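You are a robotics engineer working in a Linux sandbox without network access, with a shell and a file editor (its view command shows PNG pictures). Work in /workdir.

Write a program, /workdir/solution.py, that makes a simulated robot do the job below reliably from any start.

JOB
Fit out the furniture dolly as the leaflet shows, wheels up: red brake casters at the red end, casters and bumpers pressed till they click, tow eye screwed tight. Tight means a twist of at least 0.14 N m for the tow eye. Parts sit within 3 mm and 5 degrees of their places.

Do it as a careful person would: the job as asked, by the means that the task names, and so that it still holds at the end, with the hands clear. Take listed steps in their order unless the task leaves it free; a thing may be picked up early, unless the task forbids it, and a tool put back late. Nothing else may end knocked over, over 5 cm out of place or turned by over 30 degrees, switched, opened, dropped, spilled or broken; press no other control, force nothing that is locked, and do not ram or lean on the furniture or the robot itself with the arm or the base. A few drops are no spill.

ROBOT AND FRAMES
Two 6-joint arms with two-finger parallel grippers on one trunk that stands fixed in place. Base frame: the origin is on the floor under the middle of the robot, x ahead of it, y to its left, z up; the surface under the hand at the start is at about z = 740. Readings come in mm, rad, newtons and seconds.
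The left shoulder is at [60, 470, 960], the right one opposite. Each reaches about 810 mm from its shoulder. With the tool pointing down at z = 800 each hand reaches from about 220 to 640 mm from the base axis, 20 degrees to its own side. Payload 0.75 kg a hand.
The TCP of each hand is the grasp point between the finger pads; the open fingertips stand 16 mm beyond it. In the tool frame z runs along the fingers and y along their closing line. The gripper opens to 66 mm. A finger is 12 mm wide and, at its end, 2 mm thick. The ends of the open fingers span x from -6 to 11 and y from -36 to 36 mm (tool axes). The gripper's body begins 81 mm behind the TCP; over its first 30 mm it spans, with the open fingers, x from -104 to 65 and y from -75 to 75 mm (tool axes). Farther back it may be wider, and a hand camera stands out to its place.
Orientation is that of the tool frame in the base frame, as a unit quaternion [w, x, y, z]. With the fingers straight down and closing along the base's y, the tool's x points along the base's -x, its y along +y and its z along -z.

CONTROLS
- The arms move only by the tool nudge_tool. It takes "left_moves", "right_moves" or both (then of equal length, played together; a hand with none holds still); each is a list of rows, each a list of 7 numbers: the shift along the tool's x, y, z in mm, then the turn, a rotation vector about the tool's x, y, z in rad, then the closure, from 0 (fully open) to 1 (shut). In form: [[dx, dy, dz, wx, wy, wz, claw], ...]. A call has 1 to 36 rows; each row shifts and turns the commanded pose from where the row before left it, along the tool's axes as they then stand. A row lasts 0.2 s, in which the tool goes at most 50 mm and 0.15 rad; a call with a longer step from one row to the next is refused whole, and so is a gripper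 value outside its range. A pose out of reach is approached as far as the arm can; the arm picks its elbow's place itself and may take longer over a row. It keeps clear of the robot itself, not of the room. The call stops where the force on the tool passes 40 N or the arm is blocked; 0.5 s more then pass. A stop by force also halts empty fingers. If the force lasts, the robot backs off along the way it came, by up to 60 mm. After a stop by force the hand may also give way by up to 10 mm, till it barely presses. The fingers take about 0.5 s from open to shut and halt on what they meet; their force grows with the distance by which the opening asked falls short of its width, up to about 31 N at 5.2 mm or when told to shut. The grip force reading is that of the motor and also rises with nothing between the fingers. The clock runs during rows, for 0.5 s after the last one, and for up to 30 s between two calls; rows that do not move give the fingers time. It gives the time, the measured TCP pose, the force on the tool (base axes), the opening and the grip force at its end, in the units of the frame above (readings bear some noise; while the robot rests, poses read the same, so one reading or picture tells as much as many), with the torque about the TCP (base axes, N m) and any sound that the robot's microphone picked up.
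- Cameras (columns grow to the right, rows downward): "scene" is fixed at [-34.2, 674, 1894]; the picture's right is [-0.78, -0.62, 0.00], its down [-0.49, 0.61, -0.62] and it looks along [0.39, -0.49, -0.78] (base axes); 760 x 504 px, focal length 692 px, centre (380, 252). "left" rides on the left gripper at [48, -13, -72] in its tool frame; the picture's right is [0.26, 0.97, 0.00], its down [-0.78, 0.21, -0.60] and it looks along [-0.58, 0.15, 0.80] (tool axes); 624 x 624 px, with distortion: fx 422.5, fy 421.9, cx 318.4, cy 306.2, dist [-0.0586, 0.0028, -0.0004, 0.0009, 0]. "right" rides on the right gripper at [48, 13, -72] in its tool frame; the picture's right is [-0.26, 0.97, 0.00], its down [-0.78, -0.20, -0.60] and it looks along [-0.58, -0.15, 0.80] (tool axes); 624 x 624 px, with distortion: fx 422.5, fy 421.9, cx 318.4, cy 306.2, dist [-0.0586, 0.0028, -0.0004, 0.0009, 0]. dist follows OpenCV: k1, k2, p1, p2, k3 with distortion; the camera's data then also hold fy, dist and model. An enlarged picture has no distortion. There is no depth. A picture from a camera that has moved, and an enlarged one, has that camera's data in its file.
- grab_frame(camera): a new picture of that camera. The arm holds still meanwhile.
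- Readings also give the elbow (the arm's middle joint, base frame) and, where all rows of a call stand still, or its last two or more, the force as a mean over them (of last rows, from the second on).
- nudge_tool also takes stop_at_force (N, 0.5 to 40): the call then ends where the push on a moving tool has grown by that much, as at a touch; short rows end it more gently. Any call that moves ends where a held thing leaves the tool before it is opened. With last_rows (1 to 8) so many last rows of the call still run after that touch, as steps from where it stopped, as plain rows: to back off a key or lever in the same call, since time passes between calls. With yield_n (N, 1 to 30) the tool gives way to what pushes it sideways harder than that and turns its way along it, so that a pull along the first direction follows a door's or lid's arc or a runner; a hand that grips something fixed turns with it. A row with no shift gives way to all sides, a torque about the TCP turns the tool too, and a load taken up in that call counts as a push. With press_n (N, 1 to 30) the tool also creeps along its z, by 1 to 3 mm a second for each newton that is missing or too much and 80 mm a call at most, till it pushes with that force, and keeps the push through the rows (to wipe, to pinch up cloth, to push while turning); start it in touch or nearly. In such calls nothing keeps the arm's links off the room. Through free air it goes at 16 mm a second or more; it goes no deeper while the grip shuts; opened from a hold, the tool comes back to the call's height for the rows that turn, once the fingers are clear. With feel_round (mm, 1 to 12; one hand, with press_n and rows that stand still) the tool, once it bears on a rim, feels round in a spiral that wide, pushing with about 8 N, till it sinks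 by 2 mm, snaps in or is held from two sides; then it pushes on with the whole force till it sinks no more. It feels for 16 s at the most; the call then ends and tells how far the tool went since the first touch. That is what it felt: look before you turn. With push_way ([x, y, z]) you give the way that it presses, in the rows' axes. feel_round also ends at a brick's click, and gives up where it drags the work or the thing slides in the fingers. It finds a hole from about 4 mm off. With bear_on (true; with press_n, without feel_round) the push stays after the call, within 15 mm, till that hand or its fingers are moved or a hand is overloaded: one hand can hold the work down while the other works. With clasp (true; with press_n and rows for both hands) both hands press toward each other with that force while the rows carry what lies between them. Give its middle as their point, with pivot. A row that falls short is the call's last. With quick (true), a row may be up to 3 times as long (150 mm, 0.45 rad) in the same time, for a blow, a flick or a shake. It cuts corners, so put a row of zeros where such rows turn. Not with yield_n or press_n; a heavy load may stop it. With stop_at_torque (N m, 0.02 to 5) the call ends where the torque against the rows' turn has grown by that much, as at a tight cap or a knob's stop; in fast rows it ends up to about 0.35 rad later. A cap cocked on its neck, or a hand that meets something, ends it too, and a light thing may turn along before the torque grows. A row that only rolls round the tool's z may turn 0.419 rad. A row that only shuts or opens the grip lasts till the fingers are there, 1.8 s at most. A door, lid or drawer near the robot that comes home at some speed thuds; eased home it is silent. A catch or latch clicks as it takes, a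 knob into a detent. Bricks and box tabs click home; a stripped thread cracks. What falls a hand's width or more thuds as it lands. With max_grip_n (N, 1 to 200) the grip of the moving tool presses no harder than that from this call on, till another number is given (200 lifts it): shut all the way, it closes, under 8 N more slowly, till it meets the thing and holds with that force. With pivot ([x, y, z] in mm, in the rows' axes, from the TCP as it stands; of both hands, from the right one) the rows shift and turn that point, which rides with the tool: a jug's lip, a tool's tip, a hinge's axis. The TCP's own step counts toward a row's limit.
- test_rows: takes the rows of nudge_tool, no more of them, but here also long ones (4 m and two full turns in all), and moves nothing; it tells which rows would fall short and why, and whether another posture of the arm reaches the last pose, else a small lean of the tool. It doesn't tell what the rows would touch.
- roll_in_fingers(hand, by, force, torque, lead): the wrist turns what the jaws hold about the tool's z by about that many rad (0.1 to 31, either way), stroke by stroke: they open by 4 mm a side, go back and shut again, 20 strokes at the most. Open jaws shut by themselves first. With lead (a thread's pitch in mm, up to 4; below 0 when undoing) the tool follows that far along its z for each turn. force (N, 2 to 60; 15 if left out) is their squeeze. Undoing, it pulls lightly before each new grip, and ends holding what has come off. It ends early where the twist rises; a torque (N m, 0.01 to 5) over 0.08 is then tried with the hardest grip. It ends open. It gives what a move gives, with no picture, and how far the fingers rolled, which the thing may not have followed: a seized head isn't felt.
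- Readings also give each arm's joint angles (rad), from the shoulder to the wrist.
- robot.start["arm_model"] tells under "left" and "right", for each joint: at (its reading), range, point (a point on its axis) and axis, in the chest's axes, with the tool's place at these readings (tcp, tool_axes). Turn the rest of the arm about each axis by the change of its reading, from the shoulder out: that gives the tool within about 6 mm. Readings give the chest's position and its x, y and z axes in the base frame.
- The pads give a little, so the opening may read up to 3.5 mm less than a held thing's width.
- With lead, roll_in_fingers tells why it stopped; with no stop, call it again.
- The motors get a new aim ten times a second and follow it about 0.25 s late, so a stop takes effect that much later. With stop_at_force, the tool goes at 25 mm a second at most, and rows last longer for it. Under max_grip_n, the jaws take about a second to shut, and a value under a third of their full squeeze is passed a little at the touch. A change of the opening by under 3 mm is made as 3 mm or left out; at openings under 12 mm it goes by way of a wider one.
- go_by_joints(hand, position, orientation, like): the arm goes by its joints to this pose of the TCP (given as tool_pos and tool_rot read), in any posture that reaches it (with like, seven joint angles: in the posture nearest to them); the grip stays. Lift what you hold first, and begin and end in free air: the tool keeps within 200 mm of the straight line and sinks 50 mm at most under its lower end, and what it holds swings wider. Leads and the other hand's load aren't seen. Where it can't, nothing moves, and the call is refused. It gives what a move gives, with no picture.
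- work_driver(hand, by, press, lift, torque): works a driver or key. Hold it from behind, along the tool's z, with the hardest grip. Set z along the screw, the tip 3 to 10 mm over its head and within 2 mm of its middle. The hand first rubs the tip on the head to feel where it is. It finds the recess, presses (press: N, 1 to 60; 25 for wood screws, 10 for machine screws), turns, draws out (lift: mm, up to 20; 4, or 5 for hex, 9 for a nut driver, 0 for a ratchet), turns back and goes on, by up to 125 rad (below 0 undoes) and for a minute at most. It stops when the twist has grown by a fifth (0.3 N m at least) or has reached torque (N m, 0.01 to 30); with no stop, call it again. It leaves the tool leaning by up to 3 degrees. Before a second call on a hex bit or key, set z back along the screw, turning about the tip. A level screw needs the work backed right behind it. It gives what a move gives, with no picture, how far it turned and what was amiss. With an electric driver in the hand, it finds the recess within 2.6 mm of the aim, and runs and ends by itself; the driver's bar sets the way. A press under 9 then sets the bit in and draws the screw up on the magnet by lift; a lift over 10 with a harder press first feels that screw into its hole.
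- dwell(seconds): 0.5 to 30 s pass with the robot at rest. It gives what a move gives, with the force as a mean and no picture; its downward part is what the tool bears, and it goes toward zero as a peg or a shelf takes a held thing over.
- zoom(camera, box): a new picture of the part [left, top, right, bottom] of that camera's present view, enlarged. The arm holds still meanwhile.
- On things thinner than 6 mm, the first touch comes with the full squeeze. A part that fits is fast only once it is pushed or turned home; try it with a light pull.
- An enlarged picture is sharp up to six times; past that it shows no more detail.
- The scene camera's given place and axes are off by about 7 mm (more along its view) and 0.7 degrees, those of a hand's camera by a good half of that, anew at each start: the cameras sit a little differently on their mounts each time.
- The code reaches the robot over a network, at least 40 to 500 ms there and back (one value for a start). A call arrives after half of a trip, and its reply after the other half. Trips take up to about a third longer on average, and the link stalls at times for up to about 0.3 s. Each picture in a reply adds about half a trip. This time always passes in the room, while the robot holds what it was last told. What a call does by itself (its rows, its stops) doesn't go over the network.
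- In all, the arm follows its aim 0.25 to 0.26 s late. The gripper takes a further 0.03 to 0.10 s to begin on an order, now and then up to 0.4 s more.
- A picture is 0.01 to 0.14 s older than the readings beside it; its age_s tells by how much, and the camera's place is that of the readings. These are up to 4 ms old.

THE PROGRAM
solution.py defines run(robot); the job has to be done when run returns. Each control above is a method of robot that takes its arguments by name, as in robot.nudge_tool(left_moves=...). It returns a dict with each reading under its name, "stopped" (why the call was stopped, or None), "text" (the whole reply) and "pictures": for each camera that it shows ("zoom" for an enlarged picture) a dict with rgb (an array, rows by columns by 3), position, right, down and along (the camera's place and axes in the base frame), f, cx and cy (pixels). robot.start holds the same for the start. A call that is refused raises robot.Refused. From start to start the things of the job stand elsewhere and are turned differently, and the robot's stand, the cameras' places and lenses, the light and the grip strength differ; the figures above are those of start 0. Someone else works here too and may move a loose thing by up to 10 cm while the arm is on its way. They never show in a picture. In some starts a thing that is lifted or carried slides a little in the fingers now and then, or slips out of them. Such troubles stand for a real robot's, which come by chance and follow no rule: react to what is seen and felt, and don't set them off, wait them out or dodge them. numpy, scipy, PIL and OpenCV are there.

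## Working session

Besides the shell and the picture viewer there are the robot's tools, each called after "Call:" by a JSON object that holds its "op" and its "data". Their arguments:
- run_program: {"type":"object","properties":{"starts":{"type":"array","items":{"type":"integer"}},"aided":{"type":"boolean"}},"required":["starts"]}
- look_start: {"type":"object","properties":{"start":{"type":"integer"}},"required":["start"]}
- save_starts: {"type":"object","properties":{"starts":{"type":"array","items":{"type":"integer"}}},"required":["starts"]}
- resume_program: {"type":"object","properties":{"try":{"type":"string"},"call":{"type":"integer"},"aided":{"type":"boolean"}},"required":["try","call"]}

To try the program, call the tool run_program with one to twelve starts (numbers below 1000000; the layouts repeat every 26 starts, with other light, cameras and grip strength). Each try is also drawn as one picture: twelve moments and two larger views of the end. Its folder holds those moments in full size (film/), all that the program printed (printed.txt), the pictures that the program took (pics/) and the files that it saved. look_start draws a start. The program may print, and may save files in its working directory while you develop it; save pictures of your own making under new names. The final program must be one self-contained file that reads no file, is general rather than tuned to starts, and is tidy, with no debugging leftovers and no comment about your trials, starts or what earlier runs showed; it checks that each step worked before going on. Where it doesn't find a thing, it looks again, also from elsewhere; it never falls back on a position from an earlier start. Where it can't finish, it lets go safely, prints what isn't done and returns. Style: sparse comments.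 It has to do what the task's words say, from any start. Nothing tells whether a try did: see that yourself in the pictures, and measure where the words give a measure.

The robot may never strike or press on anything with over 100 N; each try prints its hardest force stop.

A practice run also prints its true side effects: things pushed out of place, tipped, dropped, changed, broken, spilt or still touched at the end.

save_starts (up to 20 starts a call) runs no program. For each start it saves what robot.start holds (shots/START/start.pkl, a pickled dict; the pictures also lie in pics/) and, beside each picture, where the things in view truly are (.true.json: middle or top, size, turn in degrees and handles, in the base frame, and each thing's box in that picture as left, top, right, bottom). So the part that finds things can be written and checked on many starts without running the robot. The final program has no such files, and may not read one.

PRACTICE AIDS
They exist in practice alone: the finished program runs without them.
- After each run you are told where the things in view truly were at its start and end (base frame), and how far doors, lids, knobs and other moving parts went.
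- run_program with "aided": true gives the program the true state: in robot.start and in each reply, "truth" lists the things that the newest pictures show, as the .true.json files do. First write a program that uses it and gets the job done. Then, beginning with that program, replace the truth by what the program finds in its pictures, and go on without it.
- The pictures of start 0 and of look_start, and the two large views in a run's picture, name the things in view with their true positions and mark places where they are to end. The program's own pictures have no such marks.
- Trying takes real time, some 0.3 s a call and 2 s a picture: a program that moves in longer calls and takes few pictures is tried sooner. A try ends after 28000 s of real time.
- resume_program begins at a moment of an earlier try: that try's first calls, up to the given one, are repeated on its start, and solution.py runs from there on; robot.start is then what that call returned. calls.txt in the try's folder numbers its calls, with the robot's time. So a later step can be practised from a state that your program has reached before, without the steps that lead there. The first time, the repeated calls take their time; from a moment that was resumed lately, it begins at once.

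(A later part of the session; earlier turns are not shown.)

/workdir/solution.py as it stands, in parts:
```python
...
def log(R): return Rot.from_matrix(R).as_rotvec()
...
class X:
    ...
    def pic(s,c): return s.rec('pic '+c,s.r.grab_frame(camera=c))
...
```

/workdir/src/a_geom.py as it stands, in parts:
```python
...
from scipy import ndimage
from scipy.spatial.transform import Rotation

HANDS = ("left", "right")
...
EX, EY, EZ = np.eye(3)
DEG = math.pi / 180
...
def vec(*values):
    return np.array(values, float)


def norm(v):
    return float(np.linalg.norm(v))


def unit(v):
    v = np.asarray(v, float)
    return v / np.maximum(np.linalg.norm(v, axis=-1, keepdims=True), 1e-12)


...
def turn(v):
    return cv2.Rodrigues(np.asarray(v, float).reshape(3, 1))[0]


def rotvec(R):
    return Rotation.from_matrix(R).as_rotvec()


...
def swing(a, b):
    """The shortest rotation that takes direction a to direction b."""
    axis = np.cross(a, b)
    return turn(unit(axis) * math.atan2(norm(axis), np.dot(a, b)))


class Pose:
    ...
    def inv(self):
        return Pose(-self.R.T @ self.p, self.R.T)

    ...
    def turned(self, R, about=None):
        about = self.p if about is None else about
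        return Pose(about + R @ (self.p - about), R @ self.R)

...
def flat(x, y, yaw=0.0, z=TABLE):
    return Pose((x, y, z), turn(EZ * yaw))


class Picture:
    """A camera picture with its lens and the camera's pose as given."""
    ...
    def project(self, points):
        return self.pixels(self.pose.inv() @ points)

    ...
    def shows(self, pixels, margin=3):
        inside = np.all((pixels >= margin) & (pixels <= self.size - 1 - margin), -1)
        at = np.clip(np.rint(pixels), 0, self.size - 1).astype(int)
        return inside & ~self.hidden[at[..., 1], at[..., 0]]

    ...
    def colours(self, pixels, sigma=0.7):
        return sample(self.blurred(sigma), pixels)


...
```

View /tmp/b.png

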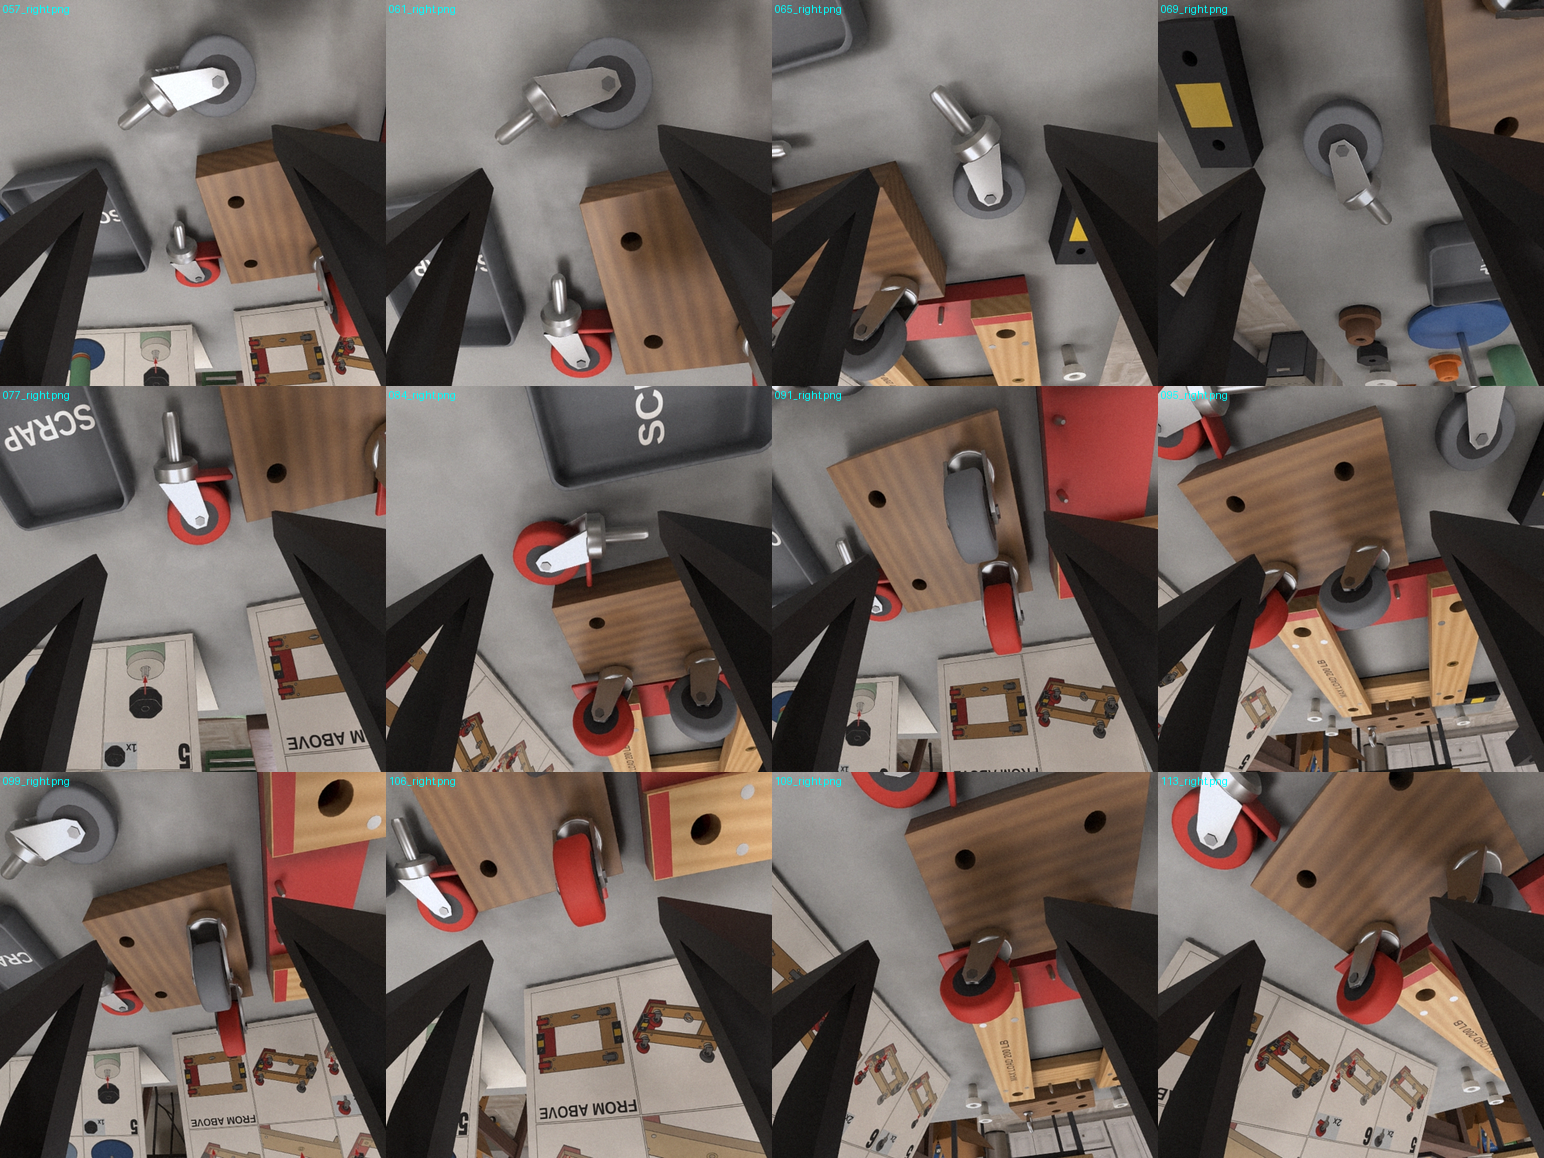

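View /tmp/a.png

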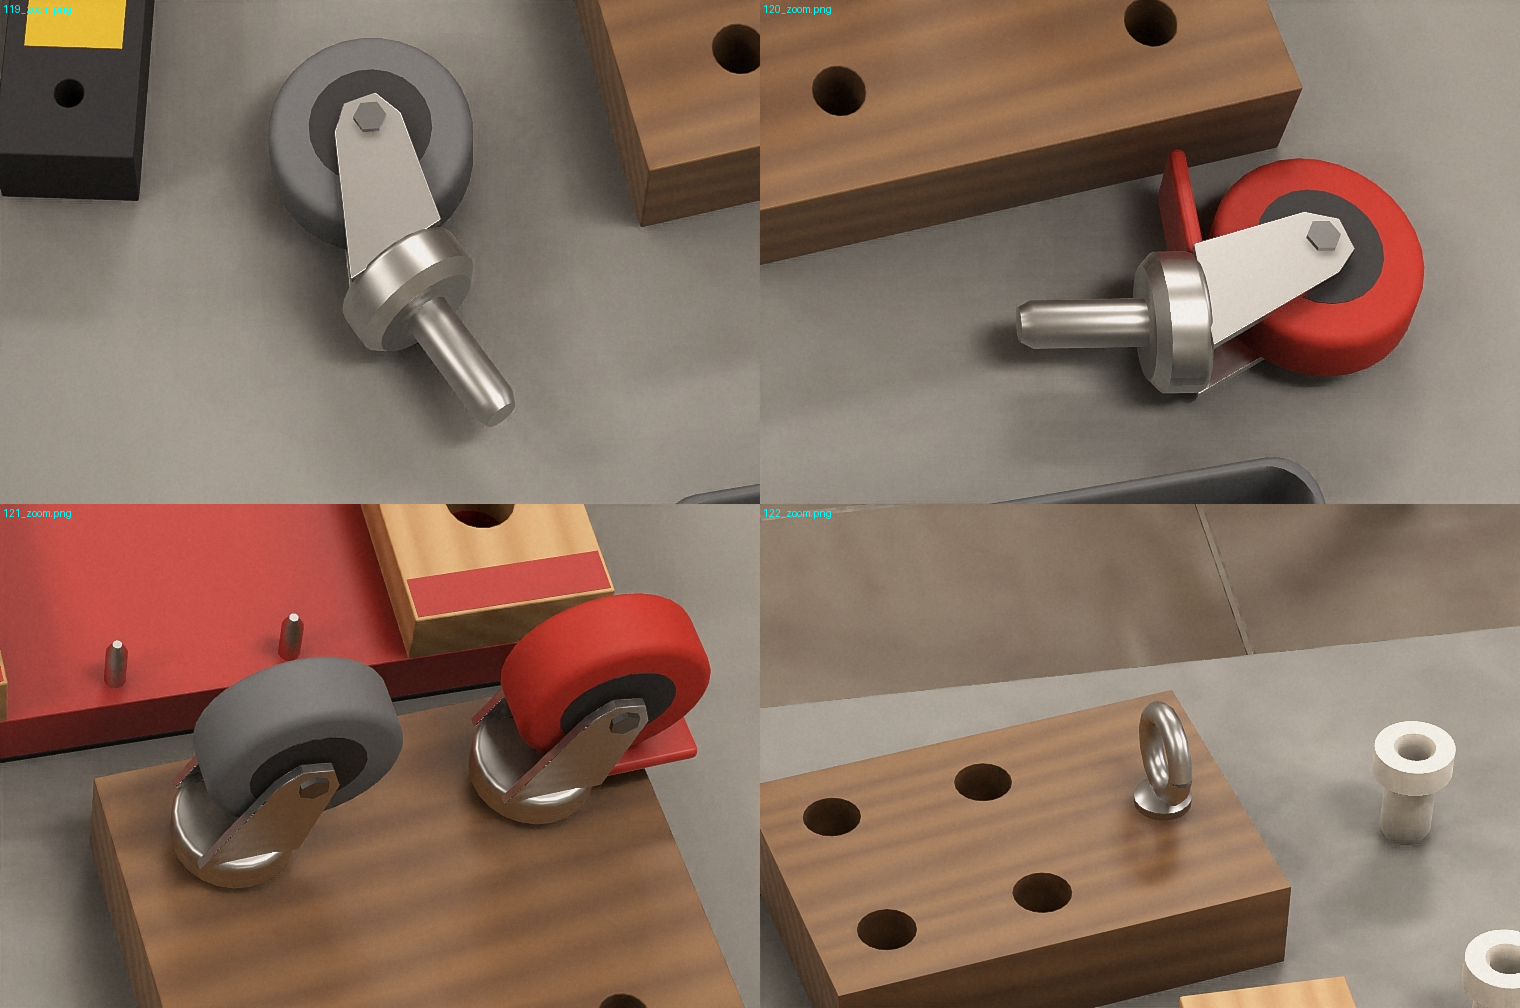

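```bash
cd /workdir
cat > src/b_model.py <<'E'


# ---------------------------------------------------------------- shapes

PAINT = {"table": (140, 140, 140), "wood": (218, 173, 118), "red": (192, 64, 62), "hole": (38, 24, 14),
         "white": (228, 228, 226), "black": (50, 50, 54), "void": (14, 14, 14), "yellow": (224, 188, 58),
         "grey": (100, 102, 108), "hub": (56, 56, 58), "block": (142, 105, 76), "screw": (190, 190, 192),
         "steel": (150, 150, 150), "brass": (180, 150, 70), "bore": (110, 110, 108), "finger": (26, 26, 28)}
PAINT_INDEX = {name: i for i, name in enumerate(PAINT)}
COLOURS = np.array(list(PAINT.values()), float)
DARK = [PAINT_INDEX[name] for name in ("hole", "black", "void", "finger", "hub")]
SHINY = [PAINT_INDEX[name] for name in ("steel", "brass")]


class Solid:
    """A convex body of one colour."""

    def __init__(self, points, paint, used=True):
        points = np.asarray(points, float)
        hull = ConvexHull(points)
        self.paint, self.used = PAINT_INDEX[paint], used
        self.corners = points[hull.vertices]
        self.planes = hull.equations[np.unique(hull.equations.round(5), axis=0, return_index=True)[1]]
        self.centre = (points.min(0) + points.max(0)) / 2
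        self.radius = np.linalg.norm(points - self.centre, axis=1).max() + 0.1
        face, corner = np.nonzero(hull.neighbors > np.arange(len(hull.neighbors))[:, None])
        sides = np.stack([hull.equations[face], hull.equations[hull.neighbors[face, corner]]], 1)
        ends = np.stack([points[hull.simplices[face, (corner + k) % 3]] for k in (1, 2)], 1)
        bend = np.sum(sides[:, 0, :3] * sides[:, 1, :3], 1)
        real = bend < 0.99995
        self.sides, self.ends, self.sharp = sides[real], ends[real], bend[real] < 0.5

    def outline(self, eye):
        front = self.sides[..., :3] @ eye + self.sides[..., 3] > 0
        return self.ends[(front[:, 0] != front[:, 1]) | (front[:, 0] & self.sharp)]

    def hit(self, eye, rays):
        """Distance along each unit ray and the normal met; infinite for a miss."""
        reach, normal = np.full(len(rays), np.inf), np.zeros((len(rays), 3))
        offset = self.centre - eye
        near = np.nonzero(offset @ offset - (rays @ offset) ** 2 < self.radius ** 2)[0]
        if len(near):
            slope = rays[near] @ self.planes[:, :3].T
            slope[np.abs(slope) < 1e-9] = 1e-9
            at = -(self.planes[:, :3] @ eye + self.planes[:, 3]) / slope
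            entry = np.where(slope < 0, at, -np.inf)
            first = entry.max(1)
            met = (first < np.where(slope > 0, at, np.inf).min(1)) & (first > 0)
            reach[near[met]], normal[near[met]] = first[met], self.planes[entry[met].argmax(1), :3]
        return reach, normal


def box(xs, ys, zs, paint, used=True):
    return Solid(list(itertools.product(xs, ys, zs)), paint, used)


def lathe(profile, paint, at=(0, 0, 0), axis=EZ, sides=32, used=True):
    angles = np.arange(sides) * 2 * math.pi / sides
    grow = 2 / (1 + math.cos(math.pi / sides))
    points = [(r * grow * math.cos(a), r * grow * math.sin(a), z) for r, z in profile for a in angles]
    return Solid(Pose(at, swing(EZ, axis)) @ points, paint, used)


def disc(radius, paint, at, axis=EZ, thick=0.06, used=True):
    return lathe([(radius, 0), (radius, thick)], paint, at, axis, 24, used)


def cast(scene, eye, rays):
    """What the rays meet first among (solids, pose) pairs: distance, paint and normal."""
    reach, paint = np.full(len(rays), np.inf), np.zeros(len(rays), int)
    normal = np.tile(EZ, (len(rays), 1))
    for solids, pose in scene:
        local_eye, local_rays = pose.inv() @ eye, rays @ pose.R
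        for solid in solids:
            distance, met = solid.hit(local_eye, local_rays)
            nearer = distance < reach
            reach[nearer], paint[nearer], normal[nearer] = distance[nearer], solid.paint, met[nearer] @ pose.R.T
    return reach, paint, normal


# ---------------------------------------------------------------- fitting a shape to a picture

class Edges:
    """Points on the visible edges of a shape, with the change of colour expected across each."""

    def __init__(self, picture, solids, pose, others=(), spacing=5.0, backdrop="table", margin=0):
        to_camera = picture.pose.inv() @ pose
        ends = np.concatenate([s.outline(to_camera.inv().p) for s in solids if s.used])
        length = np.linalg.norm(ends[:, 1] - ends[:, 0], axis=1)
        which = np.repeat(np.arange(len(ends)), np.ceil(length / 0.5).astype(int))
        share = (np.arange(len(which)) - np.searchsorted(which, which) + 0.5) / np.bincount(which)[which]
        way = unit(ends[which, 1] - ends[which, 0])
        points = ends[which, 0] + way * (share * length[which])[:, None]
        seen = to_camera @ points
        pixels = picture.pixels(seen)
        along = picture.pixels(to_camera @ (points + 0.5 * way)) - pixels
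        run = np.cumsum(np.minimum(np.linalg.norm(along, axis=1), spacing))
        keep = (np.diff(np.floor(run / spacing), prepend=0) > 0) & (seen[:, 2] > 15)
        keep &= np.all(np.abs(seen[:, :2]) < 1.2 * seen[:, 2:], 1)
        keep &= np.all((pixels > -margin) & (pixels < picture.size + margin), 1)
        points, seen, pixels = points[keep], seen[keep], pixels[keep]
        across = unit(along[keep])[:, ::-1] * (1, -1)

        rays = [unit(seen)] + [unit(picture.rays(pixels + side * 1.3 * across)) for side in (1, -1)]
        reach, paint, normal = cast([(solids, pose), *others], picture.pose.p, np.concatenate(rays) @ picture.pose.R.T)
        reach, paint, normal = reach.reshape(3, -1), paint.reshape(3, -1)[1:], normal.reshape(3, -1, 3)[1:]
        beyond = np.isinf(reach[1:])
        paint[beyond] = PAINT_INDEX[backdrop or "table"]
        colour = COLOURS[paint] * (0.62 + 0.38 * np.clip(normal[..., 2:], 0, 1))
        hue = unit(colour[0]) - unit(colour[1])
        dark = np.isin(paint, DARK).any(0)
        by_hue = (np.linalg.norm(hue, axis=1) > 0.1) & ~dark
        step = colour[0] - colour[1]
        probe = np.where(by_hue[:, None], unit(hue), np.sign(step.sum(1, keepdims=True) + 1e-6) * unit(np.ones(3)))
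        contrast = np.sum(probe * step, 1) / (colour.mean((0, 2)) + 15)
        loose = np.isin(paint, SHINY).any(0) & ~by_hue & ~dark
        if backdrop is None:
            loose |= beyond.any(0) & ~dark
        loose &= paint[0] != paint[1]
        keep = (reach[0] > np.linalg.norm(seen, axis=1) - 0.4) & (loose | (contrast > 0.1))
        keep &= ~np.isin(paint, SHINY).all(0)
        if not np.isin(PAINT_INDEX["finger"], [s.paint for s in solids]):
            keep &= (paint != PAINT_INDEX["finger"]).all(0)
        self.points, self.pixels, self.across = points[keep], pixels[keep], across[keep]
        self.probe, self.loose = probe[keep], loose[keep]
        self.contrast = np.where(loose, 0.4, np.clip(contrast, 0.15, 1.0))[keep]
        self.weight = np.where(loose, 0.4, np.where(paint[0] == paint[1], 0.4, 1.0))[keep]

    def response(self, picture, pixels, sigma, pick=slice(None)):
        """How well the picture shows each edge at these pixels (edges by places by 2); 1 is as expected."""
        reach = self.across[pick, None] * (0.6 + 0.9 * sigma)
        ahead, behind = picture.colours(pixels + reach, sigma), picture.colours(pixels - reach, sigma)
        change = ahead - behind
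        value = np.where(self.loose[pick, None], np.linalg.norm(change, axis=2), np.sum(change * self.probe[pick, None], 2))
        light = ndimage.uniform_filter1d((ahead + behind).mean(2) / 2, 5, axis=1, mode="nearest") + 15
        return value / light / (0.6 * self.contrast[pick, None]) * picture.shows(pixels)


def spread(shift, tilt, spin=None, axes=None):
    """Covariance of a pose's error: a shift in mm and a turn in degrees."""
    angles = np.broadcast_to(tilt, 3) if spin is None else (tilt, tilt, spin)
    cov = np.diag(np.r_[np.broadcast_to(shift, 3), np.array(angles) * DEG] ** 2)
    both = np.kron(np.eye(2), np.eye(3) if axes is None else axes)
    return both @ cov @ both.T


def skew(v):
    return np.cross(np.eye(3), v)


def about(cov, lever):
    """The same covariance told at a point that lies `lever` from the first."""
    move = np.eye(6)
    move[:3, 3:] = -skew(lever)
    return move @ cov @ move.T


def gap(pose, base):
    return np.r_[pose.p - base.p, rotvec(pose.R @ base.R.T)]


def stepped(pose, delta):
    return Pose(pose.p + delta[:3], turn(delta[3:]) @ pose.R)


class Fit:
    def __init__(self, pose, information=None, score=0.0, count=0):
        self.pose, self.score, self.count = pose, score, count
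        self.information = np.zeros((6, 6)) if information is None else information


def pixel_slopes(picture, edges, pose):
    arms = edges.points @ pose.R.T
    moves = [np.tile(e, (len(arms), 1)) for e in np.eye(3)] + [np.cross(e, arms) for e in np.eye(3)]
    here = picture.project(arms + pose.p)
    steps = [0.05] * 3 + [0.0005] * 3
    return here, np.stack([np.sum((picture.project(arms + pose.p + m * s) - here) * edges.across, 1) / s
                           for m, s in zip(moves, steps)], 1)


def slide(picture, solids, pose, radius, others=(), backdrop="table", best=1):
    """Turns of the line of sight, up to `radius` pixels, that lay the shape best on the picture."""
    edges = Edges(picture, solids, pose, others, 4.0, backdrop, margin=radius / 2)
    if len(edges.points) < 8:
        return []
    pick = slice(None, None, max(1, len(edges.points) // 260))
    pitch = 2.0 if radius <= 40 else 3.0
    steps = np.arange(-math.ceil(radius / pitch), math.ceil(radius / pitch) + 1) * pitch
    shifts = np.stack(np.meshgrid(steps, steps), -1).reshape(-1, 2)
    value = np.clip(edges.response(picture, edges.pixels[pick, None] + shifts, pitch * 0.8, pick), -0.3, 0.8)
    score = (edges.weight[pick] @ value / edges.weight[pick].sum()).reshape(len(steps), -1)
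    peaks = np.flatnonzero(score == ndimage.maximum_filter(score, 5))
    middle, found = edges.pixels.mean(0), []
    for i in peaks[np.argsort(-score.flat[peaks])][:best]:
        sight = unit(picture.rays(np.array([middle, middle + shifts[i]]))) @ picture.pose.R.T
        found.append((score.flat[i], swing(*sight)))
    return found


def refine(picture, solids, pose, cov, others=(), backdrop="table", prior=None, reaches=(9, 6, 4, 3, 2.5)):
    """Least squares on the edges' offsets, held to the prior pose by its covariance."""
    prior, stiffness = prior or pose, np.linalg.inv(cov)
    fit, edges = Fit(pose), None
    for level, reach in enumerate(reaches):
        if level % 2 == 0:
            edges = Edges(picture, solids, pose, others, 4.0, backdrop)
            if len(edges.points) < 8:
                return Fit(pose)
        here, slopes = pixel_slopes(picture, edges, pose)
        offsets = np.linspace(-reach, reach, 2 * int(2 * reach) + 1)
        value = edges.response(picture, here[:, None] + offsets[:, None] * edges.across[:, None], 1.2 if reach > 4 else 0.7)
        peak = (value[:, 1:-1] >= value[:, :-2]) & (value[:, 1:-1] > value[:, 2:])
        merit = peak * np.minimum(value[:, 1:-1], 0.8 + 0.2 * value[:, 1:-1]) * np.exp(-0.7 * (offsets[1:-1] / reach) ** 2)
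        at, rows = merit.argmax(1) + 1, np.arange(len(here))
        left, top, right = value[rows, at - 1], value[rows, at], value[rows, at + 1]
        offset = offsets[at] + (offsets[1] - offsets[0]) * 0.5 * np.clip((right - left) / (2 * top - left - right + 1e-9), -1, 1)
        strength = np.clip((top - 0.15) / 0.4, 0, 1) * (merit.max(1) > 0) * edges.weight
        delta, lag = np.zeros(6), gap(pose, prior)
        for scale in (0.6 * reach, 0.4 * reach, 0.3 * reach, 0.3 * reach):
            weight = strength / (1 + ((offset - slopes @ delta) / scale) ** 2) ** 2
            information = slopes.T @ (slopes * weight[:, None]) / 1.5 ** 2
            delta = np.linalg.solve(information + stiffness, slopes.T @ (weight * offset) / 1.5 ** 2 - stiffness @ lag)
        pose = stepped(pose, delta)
        good = strength * (np.abs(offset - slopes @ delta) < 1.5)
        in_view = edges.weight * picture.shows(here)
        fit = Fit(pose, information, good.sum() / max(in_view.sum(), 8), good.sum())
    return fit


def locate(picture, solids, guesses, cov, radius, others=(), backdrop="table", tries=2):
    """The best fit of a shape near any of the guessed poses."""
    starts = [(score, guess, R) for guess in guesses
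              for score, R in slide(picture, solids, guess, radius, others, backdrop, tries)]
    starts.sort(key=lambda start: -start[0])
    fits = [Fit(guesses[0])]
    for score, guess, R in starts[:tries]:
        if score > 0.6 * starts[0][0]:
            moved = Pose(guess.turned(R, picture.pose.p).p, guess.R)
            eased = cov + spread(norm(moved.p - guess.p) / 2, 0)
            fits.append(refine(picture, solids, moved, eased, others, backdrop, guess))
    return max(fits, key=lambda fit: fit.score * min(fit.count, 40))
E
sed -i 's/^from scipy.spatial.transform/from scipy.spatial import ConvexHull\nfrom scipy.spatial.transform/' src/a_geom.py
cat > src/c_parts.py <<'E'


# ---------------------------------------------------------------- the things, in their own axes (mm)

RAIL_TOP, BAR_TOP, BLOCK_TOP = 40.0, 20.0, 34.0
SOCKETS = [vec(x, y, RAIL_TOP) for x in (-125, 125) for y in (-82.5, 82.5)]
INSERT = vec(0, -82.5, RAIL_TOP)
PIN_X, PIN_Y = 152.0, 24.0


def frame_shape(g={}):
    solids = [disc(g.get('ins',8), "brass", INSERT, used=False), disc(g.get('insi',4), "hole", INSERT, thick=0.12)]
    for side in (-1, 1):
        solids += [box((-160, 160), (55 * side, 110 * side), (g.get('bar',BAR_TOP), RAIL_TOP), "wood"),
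                   box((90 * side, 160 * side), (-110, 110), (2, g.get('bar',BAR_TOP)), "red" if side > 0 else "wood"),
                   box((91 * side, 159 * side), (-109, 109), (0, 2), "void", used=False),
                   box((g.get('st0',148), g.get('st1',159.5)), (g.get('st2',55.5) * side, (165-g.get('st2',55.5)) * side), (RAIL_TOP, RAIL_TOP + 0.06), "red")]
        for end in (-1, 1):
            solids += [disc(g.get('sr',4), "screw", (g.get('sx',101) * end, (82.5+g.get('sy',17)*y) * side, RAIL_TOP), thick=0.5) for y in (-1,1)]
            solids.append(lathe([(3, 0), (3, 11), (1.5, 15)], "steel", (g.get('px',PIN_X) * end, g.get('py',PIN_Y) * side, BAR_TOP), sides=12))
    return solids + [disc(g.get('hr',10), "hole", socket*[g.get('hx',125)/125,g.get('hy',82.5)/82.5,1]) for socket in SOCKETS]


FRAME = frame_shape()
E
cat > tools/dev.py <<'E'
import glob,json,pickle,sys,time,os
from PIL import Image
for _f in sorted(glob.glob('/workdir/src/[a-z]_*.py')): exec(compile(open(_f).read(),_f,'exec'))
np.set_printoptions(precision=2,suppress=True,linewidth=220)
def pdata(path):
    path=path.replace('.png',''); j=json.load(open(path+'.json')); j['rgb']=np.array(Image.open(path+'.png').convert('RGB')); return j
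def load(path): return Picture(pdata(path))
def draw(pic,items,scale=1,img=None,others=()):
    img=cv2.resize(np.clip(pic.rgb,0,255).astype(np.uint8),None,fx=scale,fy=scale,interpolation=cv2.INTER_CUBIC) if img is None else img
    for it in items:
        solids,pose=it[:2]; col=it[2] if len(it)>2 else (0,255,0)
        e=Edges(pic,solids,pose,others,3.0)
        for p,l in zip(e.pixels,e.loose):
            x,y=np.rint((p+.5)*scale-.5).astype(int)
            img[max(y,0):y+2,max(x,0):x+2]=(0,200,255) if l else col
    return img
def sheet(ims,cols,scale=1,path='/tmp/a.png'):
    ims=[cv2.resize(i,None,fx=scale,fy=scale,interpolation=cv2.INTER_AREA) for i in ims]
    h=max(i.shape[0] for i in ims);w=max(i.shape[1] for i in ims)
    W=np.zeros((h*(-(-len(ims)//cols)),w*cols,3),np.uint8)
    for k,i in enumerate(ims): W[k//cols*h:k//cols*h+i.shape[0],k%cols*w:k%cols*w+i.shape[1]]=i
    Image.fromarray(W).save(path)
def qR(q): return Rotation.from_quat([q[1],q[2],q[3],q[0]]).as_matrix()
def truth(s):
    T={}
    for c in('scene','left','right'):
        for t in json.load(open(f'/workdir/shots/{s}/pics/000_{c}.true.json'))['things']: T[(t['name'],tuple(t['centre']))]=t
    return list(T.values())
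E
cat > /tmp/t.py <<'E'
exec(open('/workdir/tools/dev.py').read())
F=flat(458,9,-89*DEG)
L=pickle.load(open('runs/003_start12/log.pkl','rb'))
ims=[];out=[]
for h in HANDS:
  logs=[d for d in L if d['tag']=='pic '+h]
  for f,d in list(zip(sorted(glob.glob(f'runs/003_start12/pics/*_{h}.png'))[1:],logs))[:10]:
    p=load(f); t=time.time()
    p.hidden=cv2.dilate(cv2.morphologyEx(((p.rgb.max(2)<62)&(np.ptp(p.rgb,axis=2)<14)).astype(np.uint8),cv2.MORPH_OPEN,np.ones((21,21),np.uint8)),np.ones((9,9),np.uint8))>0
    cov=about(spread(10,4),F.p-p.pose.p)
    fit=locate(p,FRAME,[F.turned(turn(p.pose.R[:,2]*a*DEG),p.pose.p) for a in(-3,0,3)],cov,60,tries=3)
    fit=refine(p,FRAME,fit.pose,cov,prior=F)
    tool=Pose(d[h+'_tool_pos'],qR(d[h+'_tool_rot']))
    C=F@fit.pose.inv(); true=C@tool
    g=gap(true,tool); q=np.array(d[h+'_joint angles'])
    out.append((f,h,q,tool.p,tool.R,(C@p.pose).p,(C@p.pose).R))
    print(f[-13:-4],'sc %.2f n %d t %.1f'%(fit.score,fit.count,time.time()-t),'dp',g[:3],'dr',g[3:]/DEG,'| tool dp',g[:3]@tool.R,'dr',g[3:]@tool.R/DEG,np.delete(q,2))
    ims.append(draw(p,[(FRAME,fit.pose)]))
pickle.dump(out,open('/tmp/fits12.pkl','wb'))
sheet(ims[1:7]+ims[12:18],4,.62)
E
python3 /tmp/t.py
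```

```text
Traceback (most recent call last):
  File "/tmp/t.py", line 13, in <module>
    tool=Pose(d[h+'_tool_pos'],qR(d[h+'_tool_rot']))
              ~^^^^^^^^^^^^^^^
KeyError: 'left_tool_pos'
```

View /tmp/a.png

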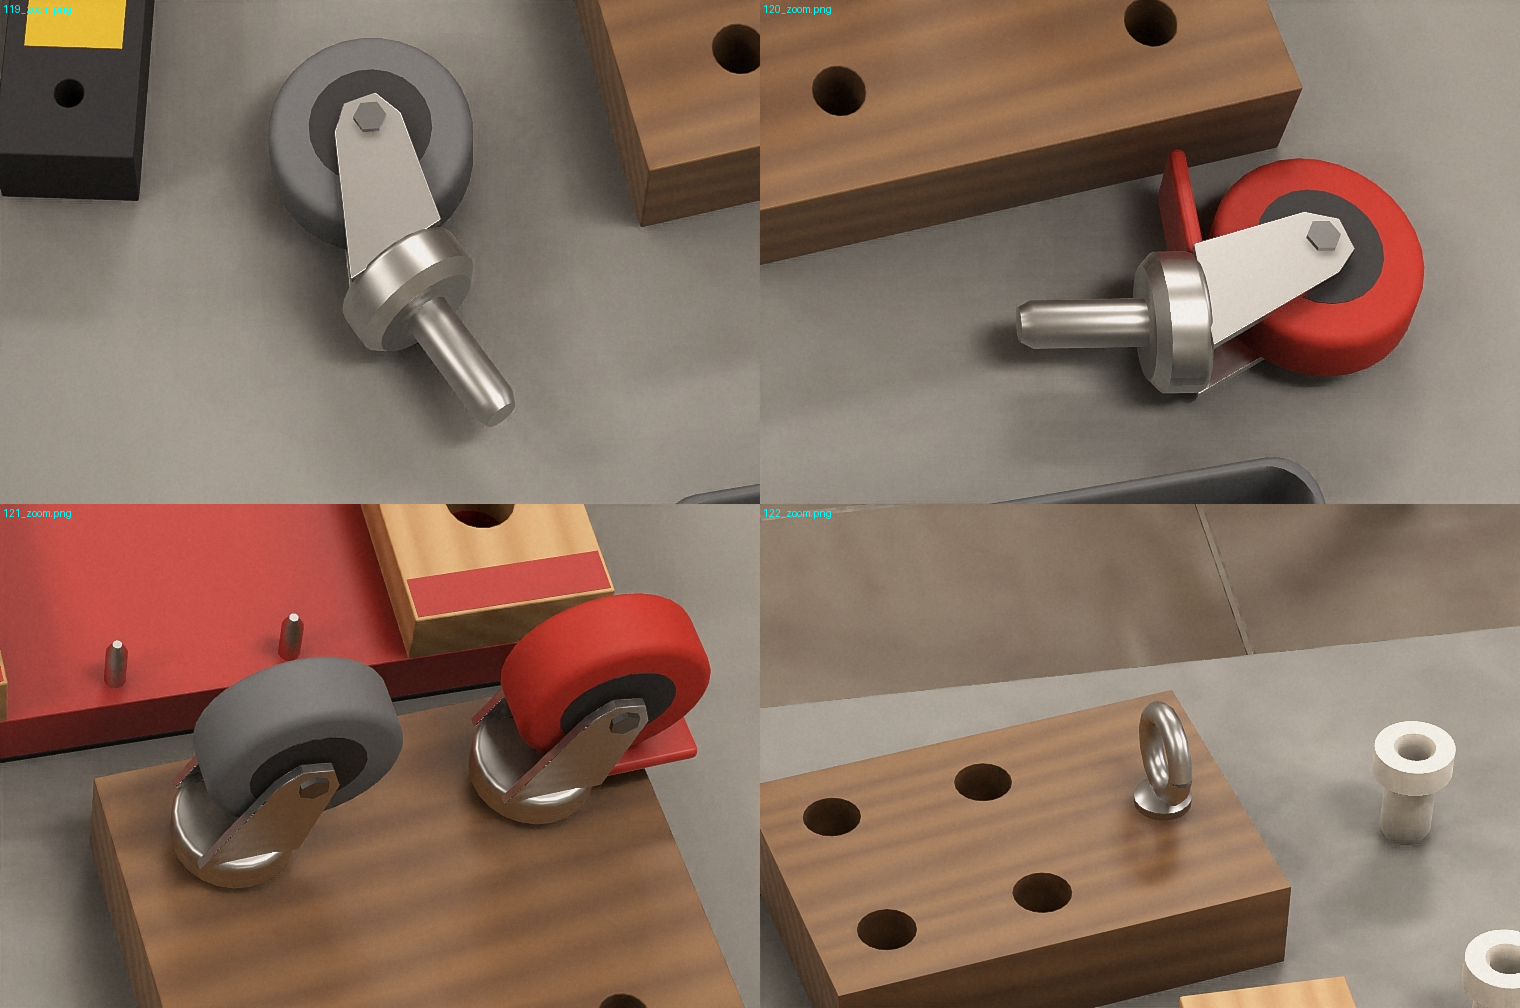

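```bash
cd /workdir; sed -i "s/logs=\[d for d in L if d\['tag'\]=='pic '+h\]/logs=[L[i-1] for i,d in enumerate(L) if d['tag']=='pic '+h]/" /tmp/t.py; python3 /tmp/t.py
```

```text
/012_left sc 0.90 n 702 t 0.5 dp [-1.24  1.3  -0.4 ] dr [-0.45  2.23 -1.14] | tool dp [1.24 1.3  0.4 ] dr [0.45 2.24 1.13] [0.99 0.48 1.24 0.   1.42 0.99]
/014_left sc 0.82 n 594 t 0.5 dp [-2.67 -0.35 -0.62] dr [-0.96  1.58 -1.27] | tool dp [ 2.52 -0.36  1.07] dr [0.74 1.58 1.41] [0.78 0.63 1.   0.12 1.63 0.78]
/017_left sc 0.82 n 706 t 0.4 dp [-3.58  1.84  0.31] dr [-0.69  2.18 -0.73] | tool dp [ 3.84 -1.22 -0.2 ] dr [2.   1.06 0.78] [ 0.72  0.56  1.33  0.    1.27 -0.07]
/019_left sc 0.77 n 916 t 0.4 dp [-3.18  3.76  0.58] dr [-0.42  2.19 -0.71] | tool dp [ 3.76 -3.2  -0.45] dr [ 2.17 -0.41  0.76] [ 0.72  0.56  1.34  0.    1.27 -0.85]
/022_left sc 0.80 n 903 t 0.5 dp [-2.97  4.14  0.38] dr [-0.66  2.2  -1.09] | tool dp [ 4.15 -2.96 -0.4 ] dr [ 2.21 -0.65  1.08] [ 0.63  0.73  0.97  0.    1.43 -0.94]
/024_left sc 0.83 n 522 t 0.4 dp [0.02 5.8  0.03] dr [-0.07  2.6  -0.58] | tool dp [ 4.13 -4.07  0.11] dr [ 1.8  -1.85  0.65] [ 0.83  0.64  1.3  -0.    1.23 -1.52]
/027_left sc 0.82 n 511 t 0.4 dp [-2.06  3.21 -1.82] dr [ 0.18  1.99 -0.3 ] | tool dp [3.38 2.29 1.09] dr [0.57 1.93 0.2 ] [ 0.88  0.51  1.56 -0.17  0.89  0.62]
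/029_left sc 0.80 n 403 t 0.4 dp [-2.23  5.48 -2.25] dr [ 0.07  1.33 -1.18] | tool dp [ 5.88  2.32 -0.28] dr [1.3  0.99 0.68] [ 0.83  0.82  0.87 -0.02  1.01  0.05]
/032_left sc 0.83 n 595 t 0.4 dp [ 1.69  1.58 -0.34] dr [-0.59  1.86 -1.  ] | tool dp [-2.31 -0.07  0.35] dr [-0.89  1.73  1.02] [ 1.01  0.83  0.93 -0.    1.39  1.79]
/034_left sc 0.74 n 707 t 0.5 dp [-2.53  2.27  0.07] dr [-0.37  2.17 -0.18] | tool dp [ 3.39 -0.18  0.01] dr [1.79 1.27 0.23] [0.78 0.55 1.62 0.   1.   0.  ]
077_right sc 0.90 n 793 t 0.4 dp [ 2.4   0.67 -5.41] dr [-2.84 -0.71  2.29] | tool dp [-2.38  0.64  5.42] dr [ 2.83 -0.7  -2.31] [0.99 0.49 1.23 0.   1.42 0.99]
079_right sc 0.82 n 675 t 0.4 dp [ 0.63  1.79 -6.78] dr [-3.28 -0.3   2.26] | tool dp [-1.74  1.77  6.59] dr [ 3.6  -0.3  -1.69] [0.79 0.63 1.   0.12 1.63 0.79]
082_right sc 0.80 n 875 t 0.4 dp [-1.16 -1.49 -7.22] dr [-2.67 -0.03  2.72] | tool dp [ 1.67 -0.31  7.27] dr [ 2.    1.88 -2.65] [ 0.72  0.56  1.34  0.01  1.27 -0.07]
084_right sc 0.80 n 1122 t 0.4 dp [-2.39 -4.82 -7.63] dr [-2.78 -0.59  2.74] | tool dp [4.72 2.24 7.74] dr [ 0.61  2.84 -2.68] [ 0.72  0.56  1.34  0.01  1.27 -0.86]
087_right sc 0.83 n 1020 t 0.4 dp [-3.61 -4.37 -7.97] dr [-2.84 -0.53  2.22] | tool dp [4.42 3.6  7.94] dr [ 0.51  2.84 -2.22] [ 0.63  0.74  0.95  0.01  1.44 -0.95]
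089_right sc 0.74 n 578 t 0.5 dp [ 0.22 -7.35 -5.48] dr [-3.04 -0.64  3.  ] | tool dp [5.4  4.85 5.6 ] dr [-1.68  2.69 -2.92] [ 0.83  0.64  1.3   0.    1.22 -1.52]
092_right sc 0.68 n 533 t 0.4 dp [ 0.75  2.18 -5.3 ] dr [-3.21 -0.31  2.8 ] | tool dp [-0.18  1.84  5.47] dr [ 2.38  0.79 -3.46] [ 0.88  0.5   1.56 -0.16  0.88  0.62]
094_right sc 0.80 n 344 t 0.4 dp [-4.17  7.54 -8.23] dr [-4.72 -1.23  1.01] | tool dp [1.31 8.25 8.5 ] dr [ 3.41  2.47 -2.68] [ 0.83  0.83  0.86 -0.02  1.02  0.05]
097_right sc 0.86 n 797 t 0.4 dp [ 4.5   0.13 -7.06] dr [-2.71 -0.88  2.3 ] | tool dp [-3.09  3.32  7.04] dr [ 1.3  -2.55 -2.29] [1.02 0.83 0.92 0.   1.4  1.8 ]
099_right sc 0.72 n 873 t 0.4 dp [-1.87 -1.28 -6.83] dr [-2.62 -0.15  3.34] | tool dp [2.06 0.4  6.89] dr [ 2.05  1.74 -3.29] [0.79 0.55 1.61 0.   1.01 0.01]
```

View /tmp/a.png

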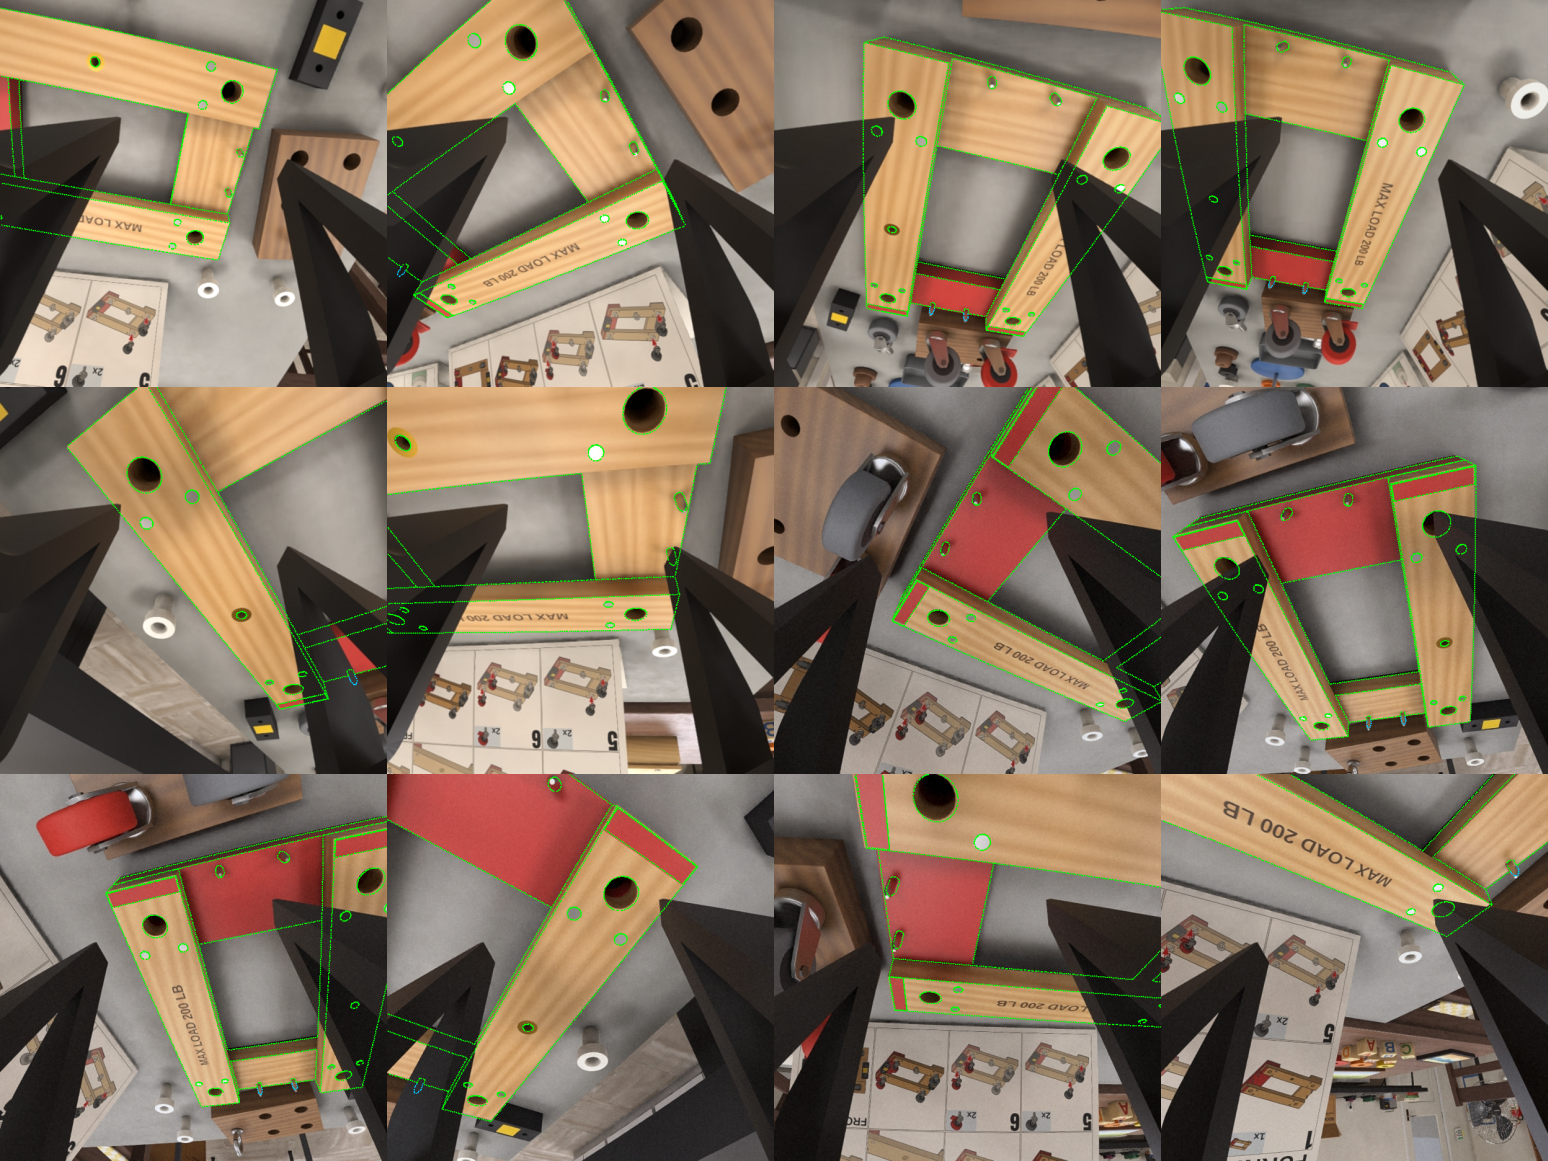

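```bash
cd /workdir; cat >> tools/dev.py <<'E'
def darkmask(p,k=21):
    p.hidden=cv2.dilate(cv2.morphologyEx(((p.rgb.max(2)<62)&(np.ptp(p.rgb,axis=2)<14)).astype(np.uint8),cv2.MORPH_OPEN,np.ones((k,k),np.uint8)),np.ones((9,9),np.uint8))>0
def merit(pic,solids,pose,others=(),backdrop='table'):
    e=Edges(pic,solids,pose,others,1.5,backdrop)
    if not len(e.points): return 0,0
    v=np.clip(e.response(pic,e.pixels[:,None],1.0)[:,0],0,2)
    return float(v@e.weight),float(e.weight@pic.shows(e.pixels))
def tune(shape,g,views,steps,rounds=2,cov=None):
    # views: list of [pic,pose,others]
    for r in range(rounds):
        for k,st in steps.items():
            vals=g[k]+st*np.arange(-4,5); sc=[]
            for v in vals:
                S=shape({**g,k:v}); m=np.array([merit(p,S,P,o) for p,P,o in views]).sum(0); sc.append(m[0]-0.5*m[1])
            sc=ndimage.gaussian_filter1d(np.array(sc),0.8,mode='nearest'); i=sc.argmax(); d=0
            if 0<i<8: d=.5*(sc[i+1]-sc[i-1])/(2*sc[i]-sc[i-1]-sc[i+1])
            g[k]=round(float(vals[i]+d*st),2)
        S=shape(g)
        for v in views: v[1]=refine(v[0],S,v[1],spread(10,4) if cov is None else cov,v[2],reaches=(4,3,2.5)).pose
        print(g,flush=True)
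    return g
E
cat > /tmp/t.py <<'E'
exec(open('/workdir/tools/dev.py').read())
F=flat(458,9,-89*DEG)
out=pickle.load(open('/tmp/fits12.pkl','rb'))
views=[]
for f,h,q,tp,tR,cp,cR in out:
    p=load(f);darkmask(p);p.pose=Pose(cp,cR);views.append([p,F,()])
g=dict(insi=4,bar=20,st0=148,st1=159.5,st2=55.5,sr=4,sx=101,sy=17,px=152,py=24,hr=10,hx=125,hy=82.5)
tune(frame_shape,g,views[::2],{k:.25 for k in g},2)
E
time python3 /tmp/t.py
cat > /tmp/t2.py <<'E'
exec(open('/workdir/tools/dev.py').read())
from scipy.optimize import least_squares
L=pickle.load(open('runs/003_start12/log.pkl','rb'));M=L[0]['arm_model']
out=pickle.load(open('/tmp/fits12.pkl','rb'))
def fk(m,q):
    R=np.array(m['tool_axes']).T;p=np.array(m['tcp'])
    for j in range(6,-1,-1):
        a=np.array(m['axis'][j]);
        if not a.any(): continue
        Q=turn(unit(a)*(q[j]-m['at'][j])); o=np.array(m['point'][j]); R=Q@R;p=o+Q@(p-o)
    return Pose(p+[0,0,960],R)
for h in HANDS:
  D=[o for o in out if o[1]==h]
  for mode in ('joints+mount','joints+mount+worldrot about tcp','joints+mount+base'):
    def res(x):
        r=[]
        for f,_,q,tp,tR,cp,cR in D:
            tool=Pose(tp,tR); cam=tool.inv()@load(f).given if f not in C else C[f]; C[f]=cam
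            T=fk(M[h],q+np.insert(x[:6]*DEG,2,0))@fk(M[h],q).inv()@tool
            if 'worldrot' in mode: T=Pose(T.p+x[12:15],turn(x[15:18]*DEG)@T.R)
            if 'base' in mode: T=Pose(x[12:15],turn(x[15:18]*DEG))@T
            c=T@cam@Pose(x[6:9],turn(x[9:12]*DEG))
            g=gap(Pose(cp,cR)@cam.inv(),c@cam.inv()); r+=[*g[:3],*g[3:]/DEG*4]
        return np.r_[r,x*np.r_[[.2]*6,[.2]*3,[1.5]*3,[.1]*3,[.1]*3]]
    C={}
    s=least_squares(res,np.zeros(18)); r=s.fun[:-18].reshape(-1,6)/[1,1,1,4,4,4]
    print(h,mode,s.x,'\n   rms',r.std(0))
  print(r)
E
python3 /tmp/t2.py
```

```text
{'insi': 4.19, 'bar': 21.0, 'st0': 147.8, 'st1': 159.39, 'st2': 56.5, 'sr': 4.11, 'sx': 101.12, 'sy': 17.01, 'px': 152.57, 'py': 24.08, 'hr': 9.0, 'hx': 125.21, 'hy': 82.34}
{'insi': 4.15, 'bar': 21.04, 'st0': 147.53, 'st1': 158.93, 'st2': 56.54, 'sr': 4.05, 'sx': 101.18, 'sy': 16.99, 'px': 152.37, 'py': 24.18, 'hr': 9.26, 'hx': 125.21, 'hy': 82.43}
left joints+mount [-0.84  0.36 -0.29  1.69  1.05 -2.07 -1.25 -0.4  -2.25  0.13 -0.29 -0.15  0.    0.    0.    0.    0.    0.  ] 
   rms [0.67 0.51 0.68 0.14 0.23 0.09]
left joints+mount+worldrot about tcp [-0.76 -0.22  0.06  1.89  0.71 -2.29 -1.37  0.16 -3.29  0.07 -0.35 -0.17  1.03  1.16 -4.67  0.62  0.28  0.26] 
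   rms [0.61 0.47 0.65 0.15 0.19 0.07]
left joints+mount+base [-0.34 -0.73  0.04  1.86  1.26 -2.13 -1.22  0.31 -3.33  0.09 -0.34 -0.18  0.98  7.87 -8.48  0.57  0.27  0.52] 
   rms [0.55 0.4  0.65 0.14 0.2  0.06]
[[ 0.48  0.39  0.04 -0.04  0.13 -0.08]
 [-1.12 -0.7  -1.91  0.21 -0.37  0.  ]
 [-0.17 -0.25  0.12  0.08  0.03 -0.  ]
 [-0.12 -0.28  0.41  0.06 -0.08  0.02]
 [ 0.17 -0.23  0.08 -0.03  0.03  0.01]
 [ 0.84  0.25  0.11 -0.05  0.34  0.09]
 [-0.01 -0.1   0.39  0.09  0.2   0.  ]
 [-0.72  0.59  0.45 -0.03 -0.26 -0.11]
 [ 0.33  0.54  0.07 -0.34  0.01 -0.  ]
 [ 0.32 -0.13  0.16  0.12  0.1   0.1 ]]
right joints+mount [ 0.55  1.09 -1.46 -2.43  1.98 -1.28  4.76 -3.56  2.64  0.21 -0.21 -0.28  0.    0.    0.    0.    0.    0.  ] 
   rms [0.79 2.02 0.92 0.45 0.19 0.29]
right joints+mount+worldrot about tcp [ 1.83  0.4  -0.04 -3.16  0.79 -2.78  5.24 -6.07  4.43  0.07 -0.21 -0.32  8.6  -4.79  3.71  0.12  0.93 -3.07] 
   rms [0.45 1.01 0.87 0.4  0.19 0.25]
right joints+mount+base [ 0.43  0.85 -0.28 -2.68  1.4  -0.53  5.   -5.96  4.42  0.15 -0.29 -0.32 -0.75  4.47  7.71  0.4   0.06  0.8 ] 
   rms [0.74 1.2  0.81 0.5  0.22 0.29]
[[-0.26 -0.21  0.67  0.22  0.15  0.07]
 [ 0.32  0.67  0.18 -0.14 -0.08  0.05]
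 [ 0.92 -0.93 -0.63  0.55  0.22  0.  ]
 [ 0.14 -0.38 -1.29  0.25 -0.06  0.04]
 [-0.36 -1.04 -0.53  0.31 -0.21  0.04]
 [ 0.72  0.43  0.55 -0.41  0.26  0.16]
 [-0.27 -0.86  1.22  0.01  0.28 -0.  ]
 [-1.82  3.23  1.1  -1.28 -0.41 -0.9 ]
 [-0.07 -0.38 -0.55  0.03 -0.14  0.  ]
 [ 0.67 -0.49 -0.64  0.36  0.12 -0.01]]
real	0m37.524s
user	0m35.973s
sys	0m1.748s
```

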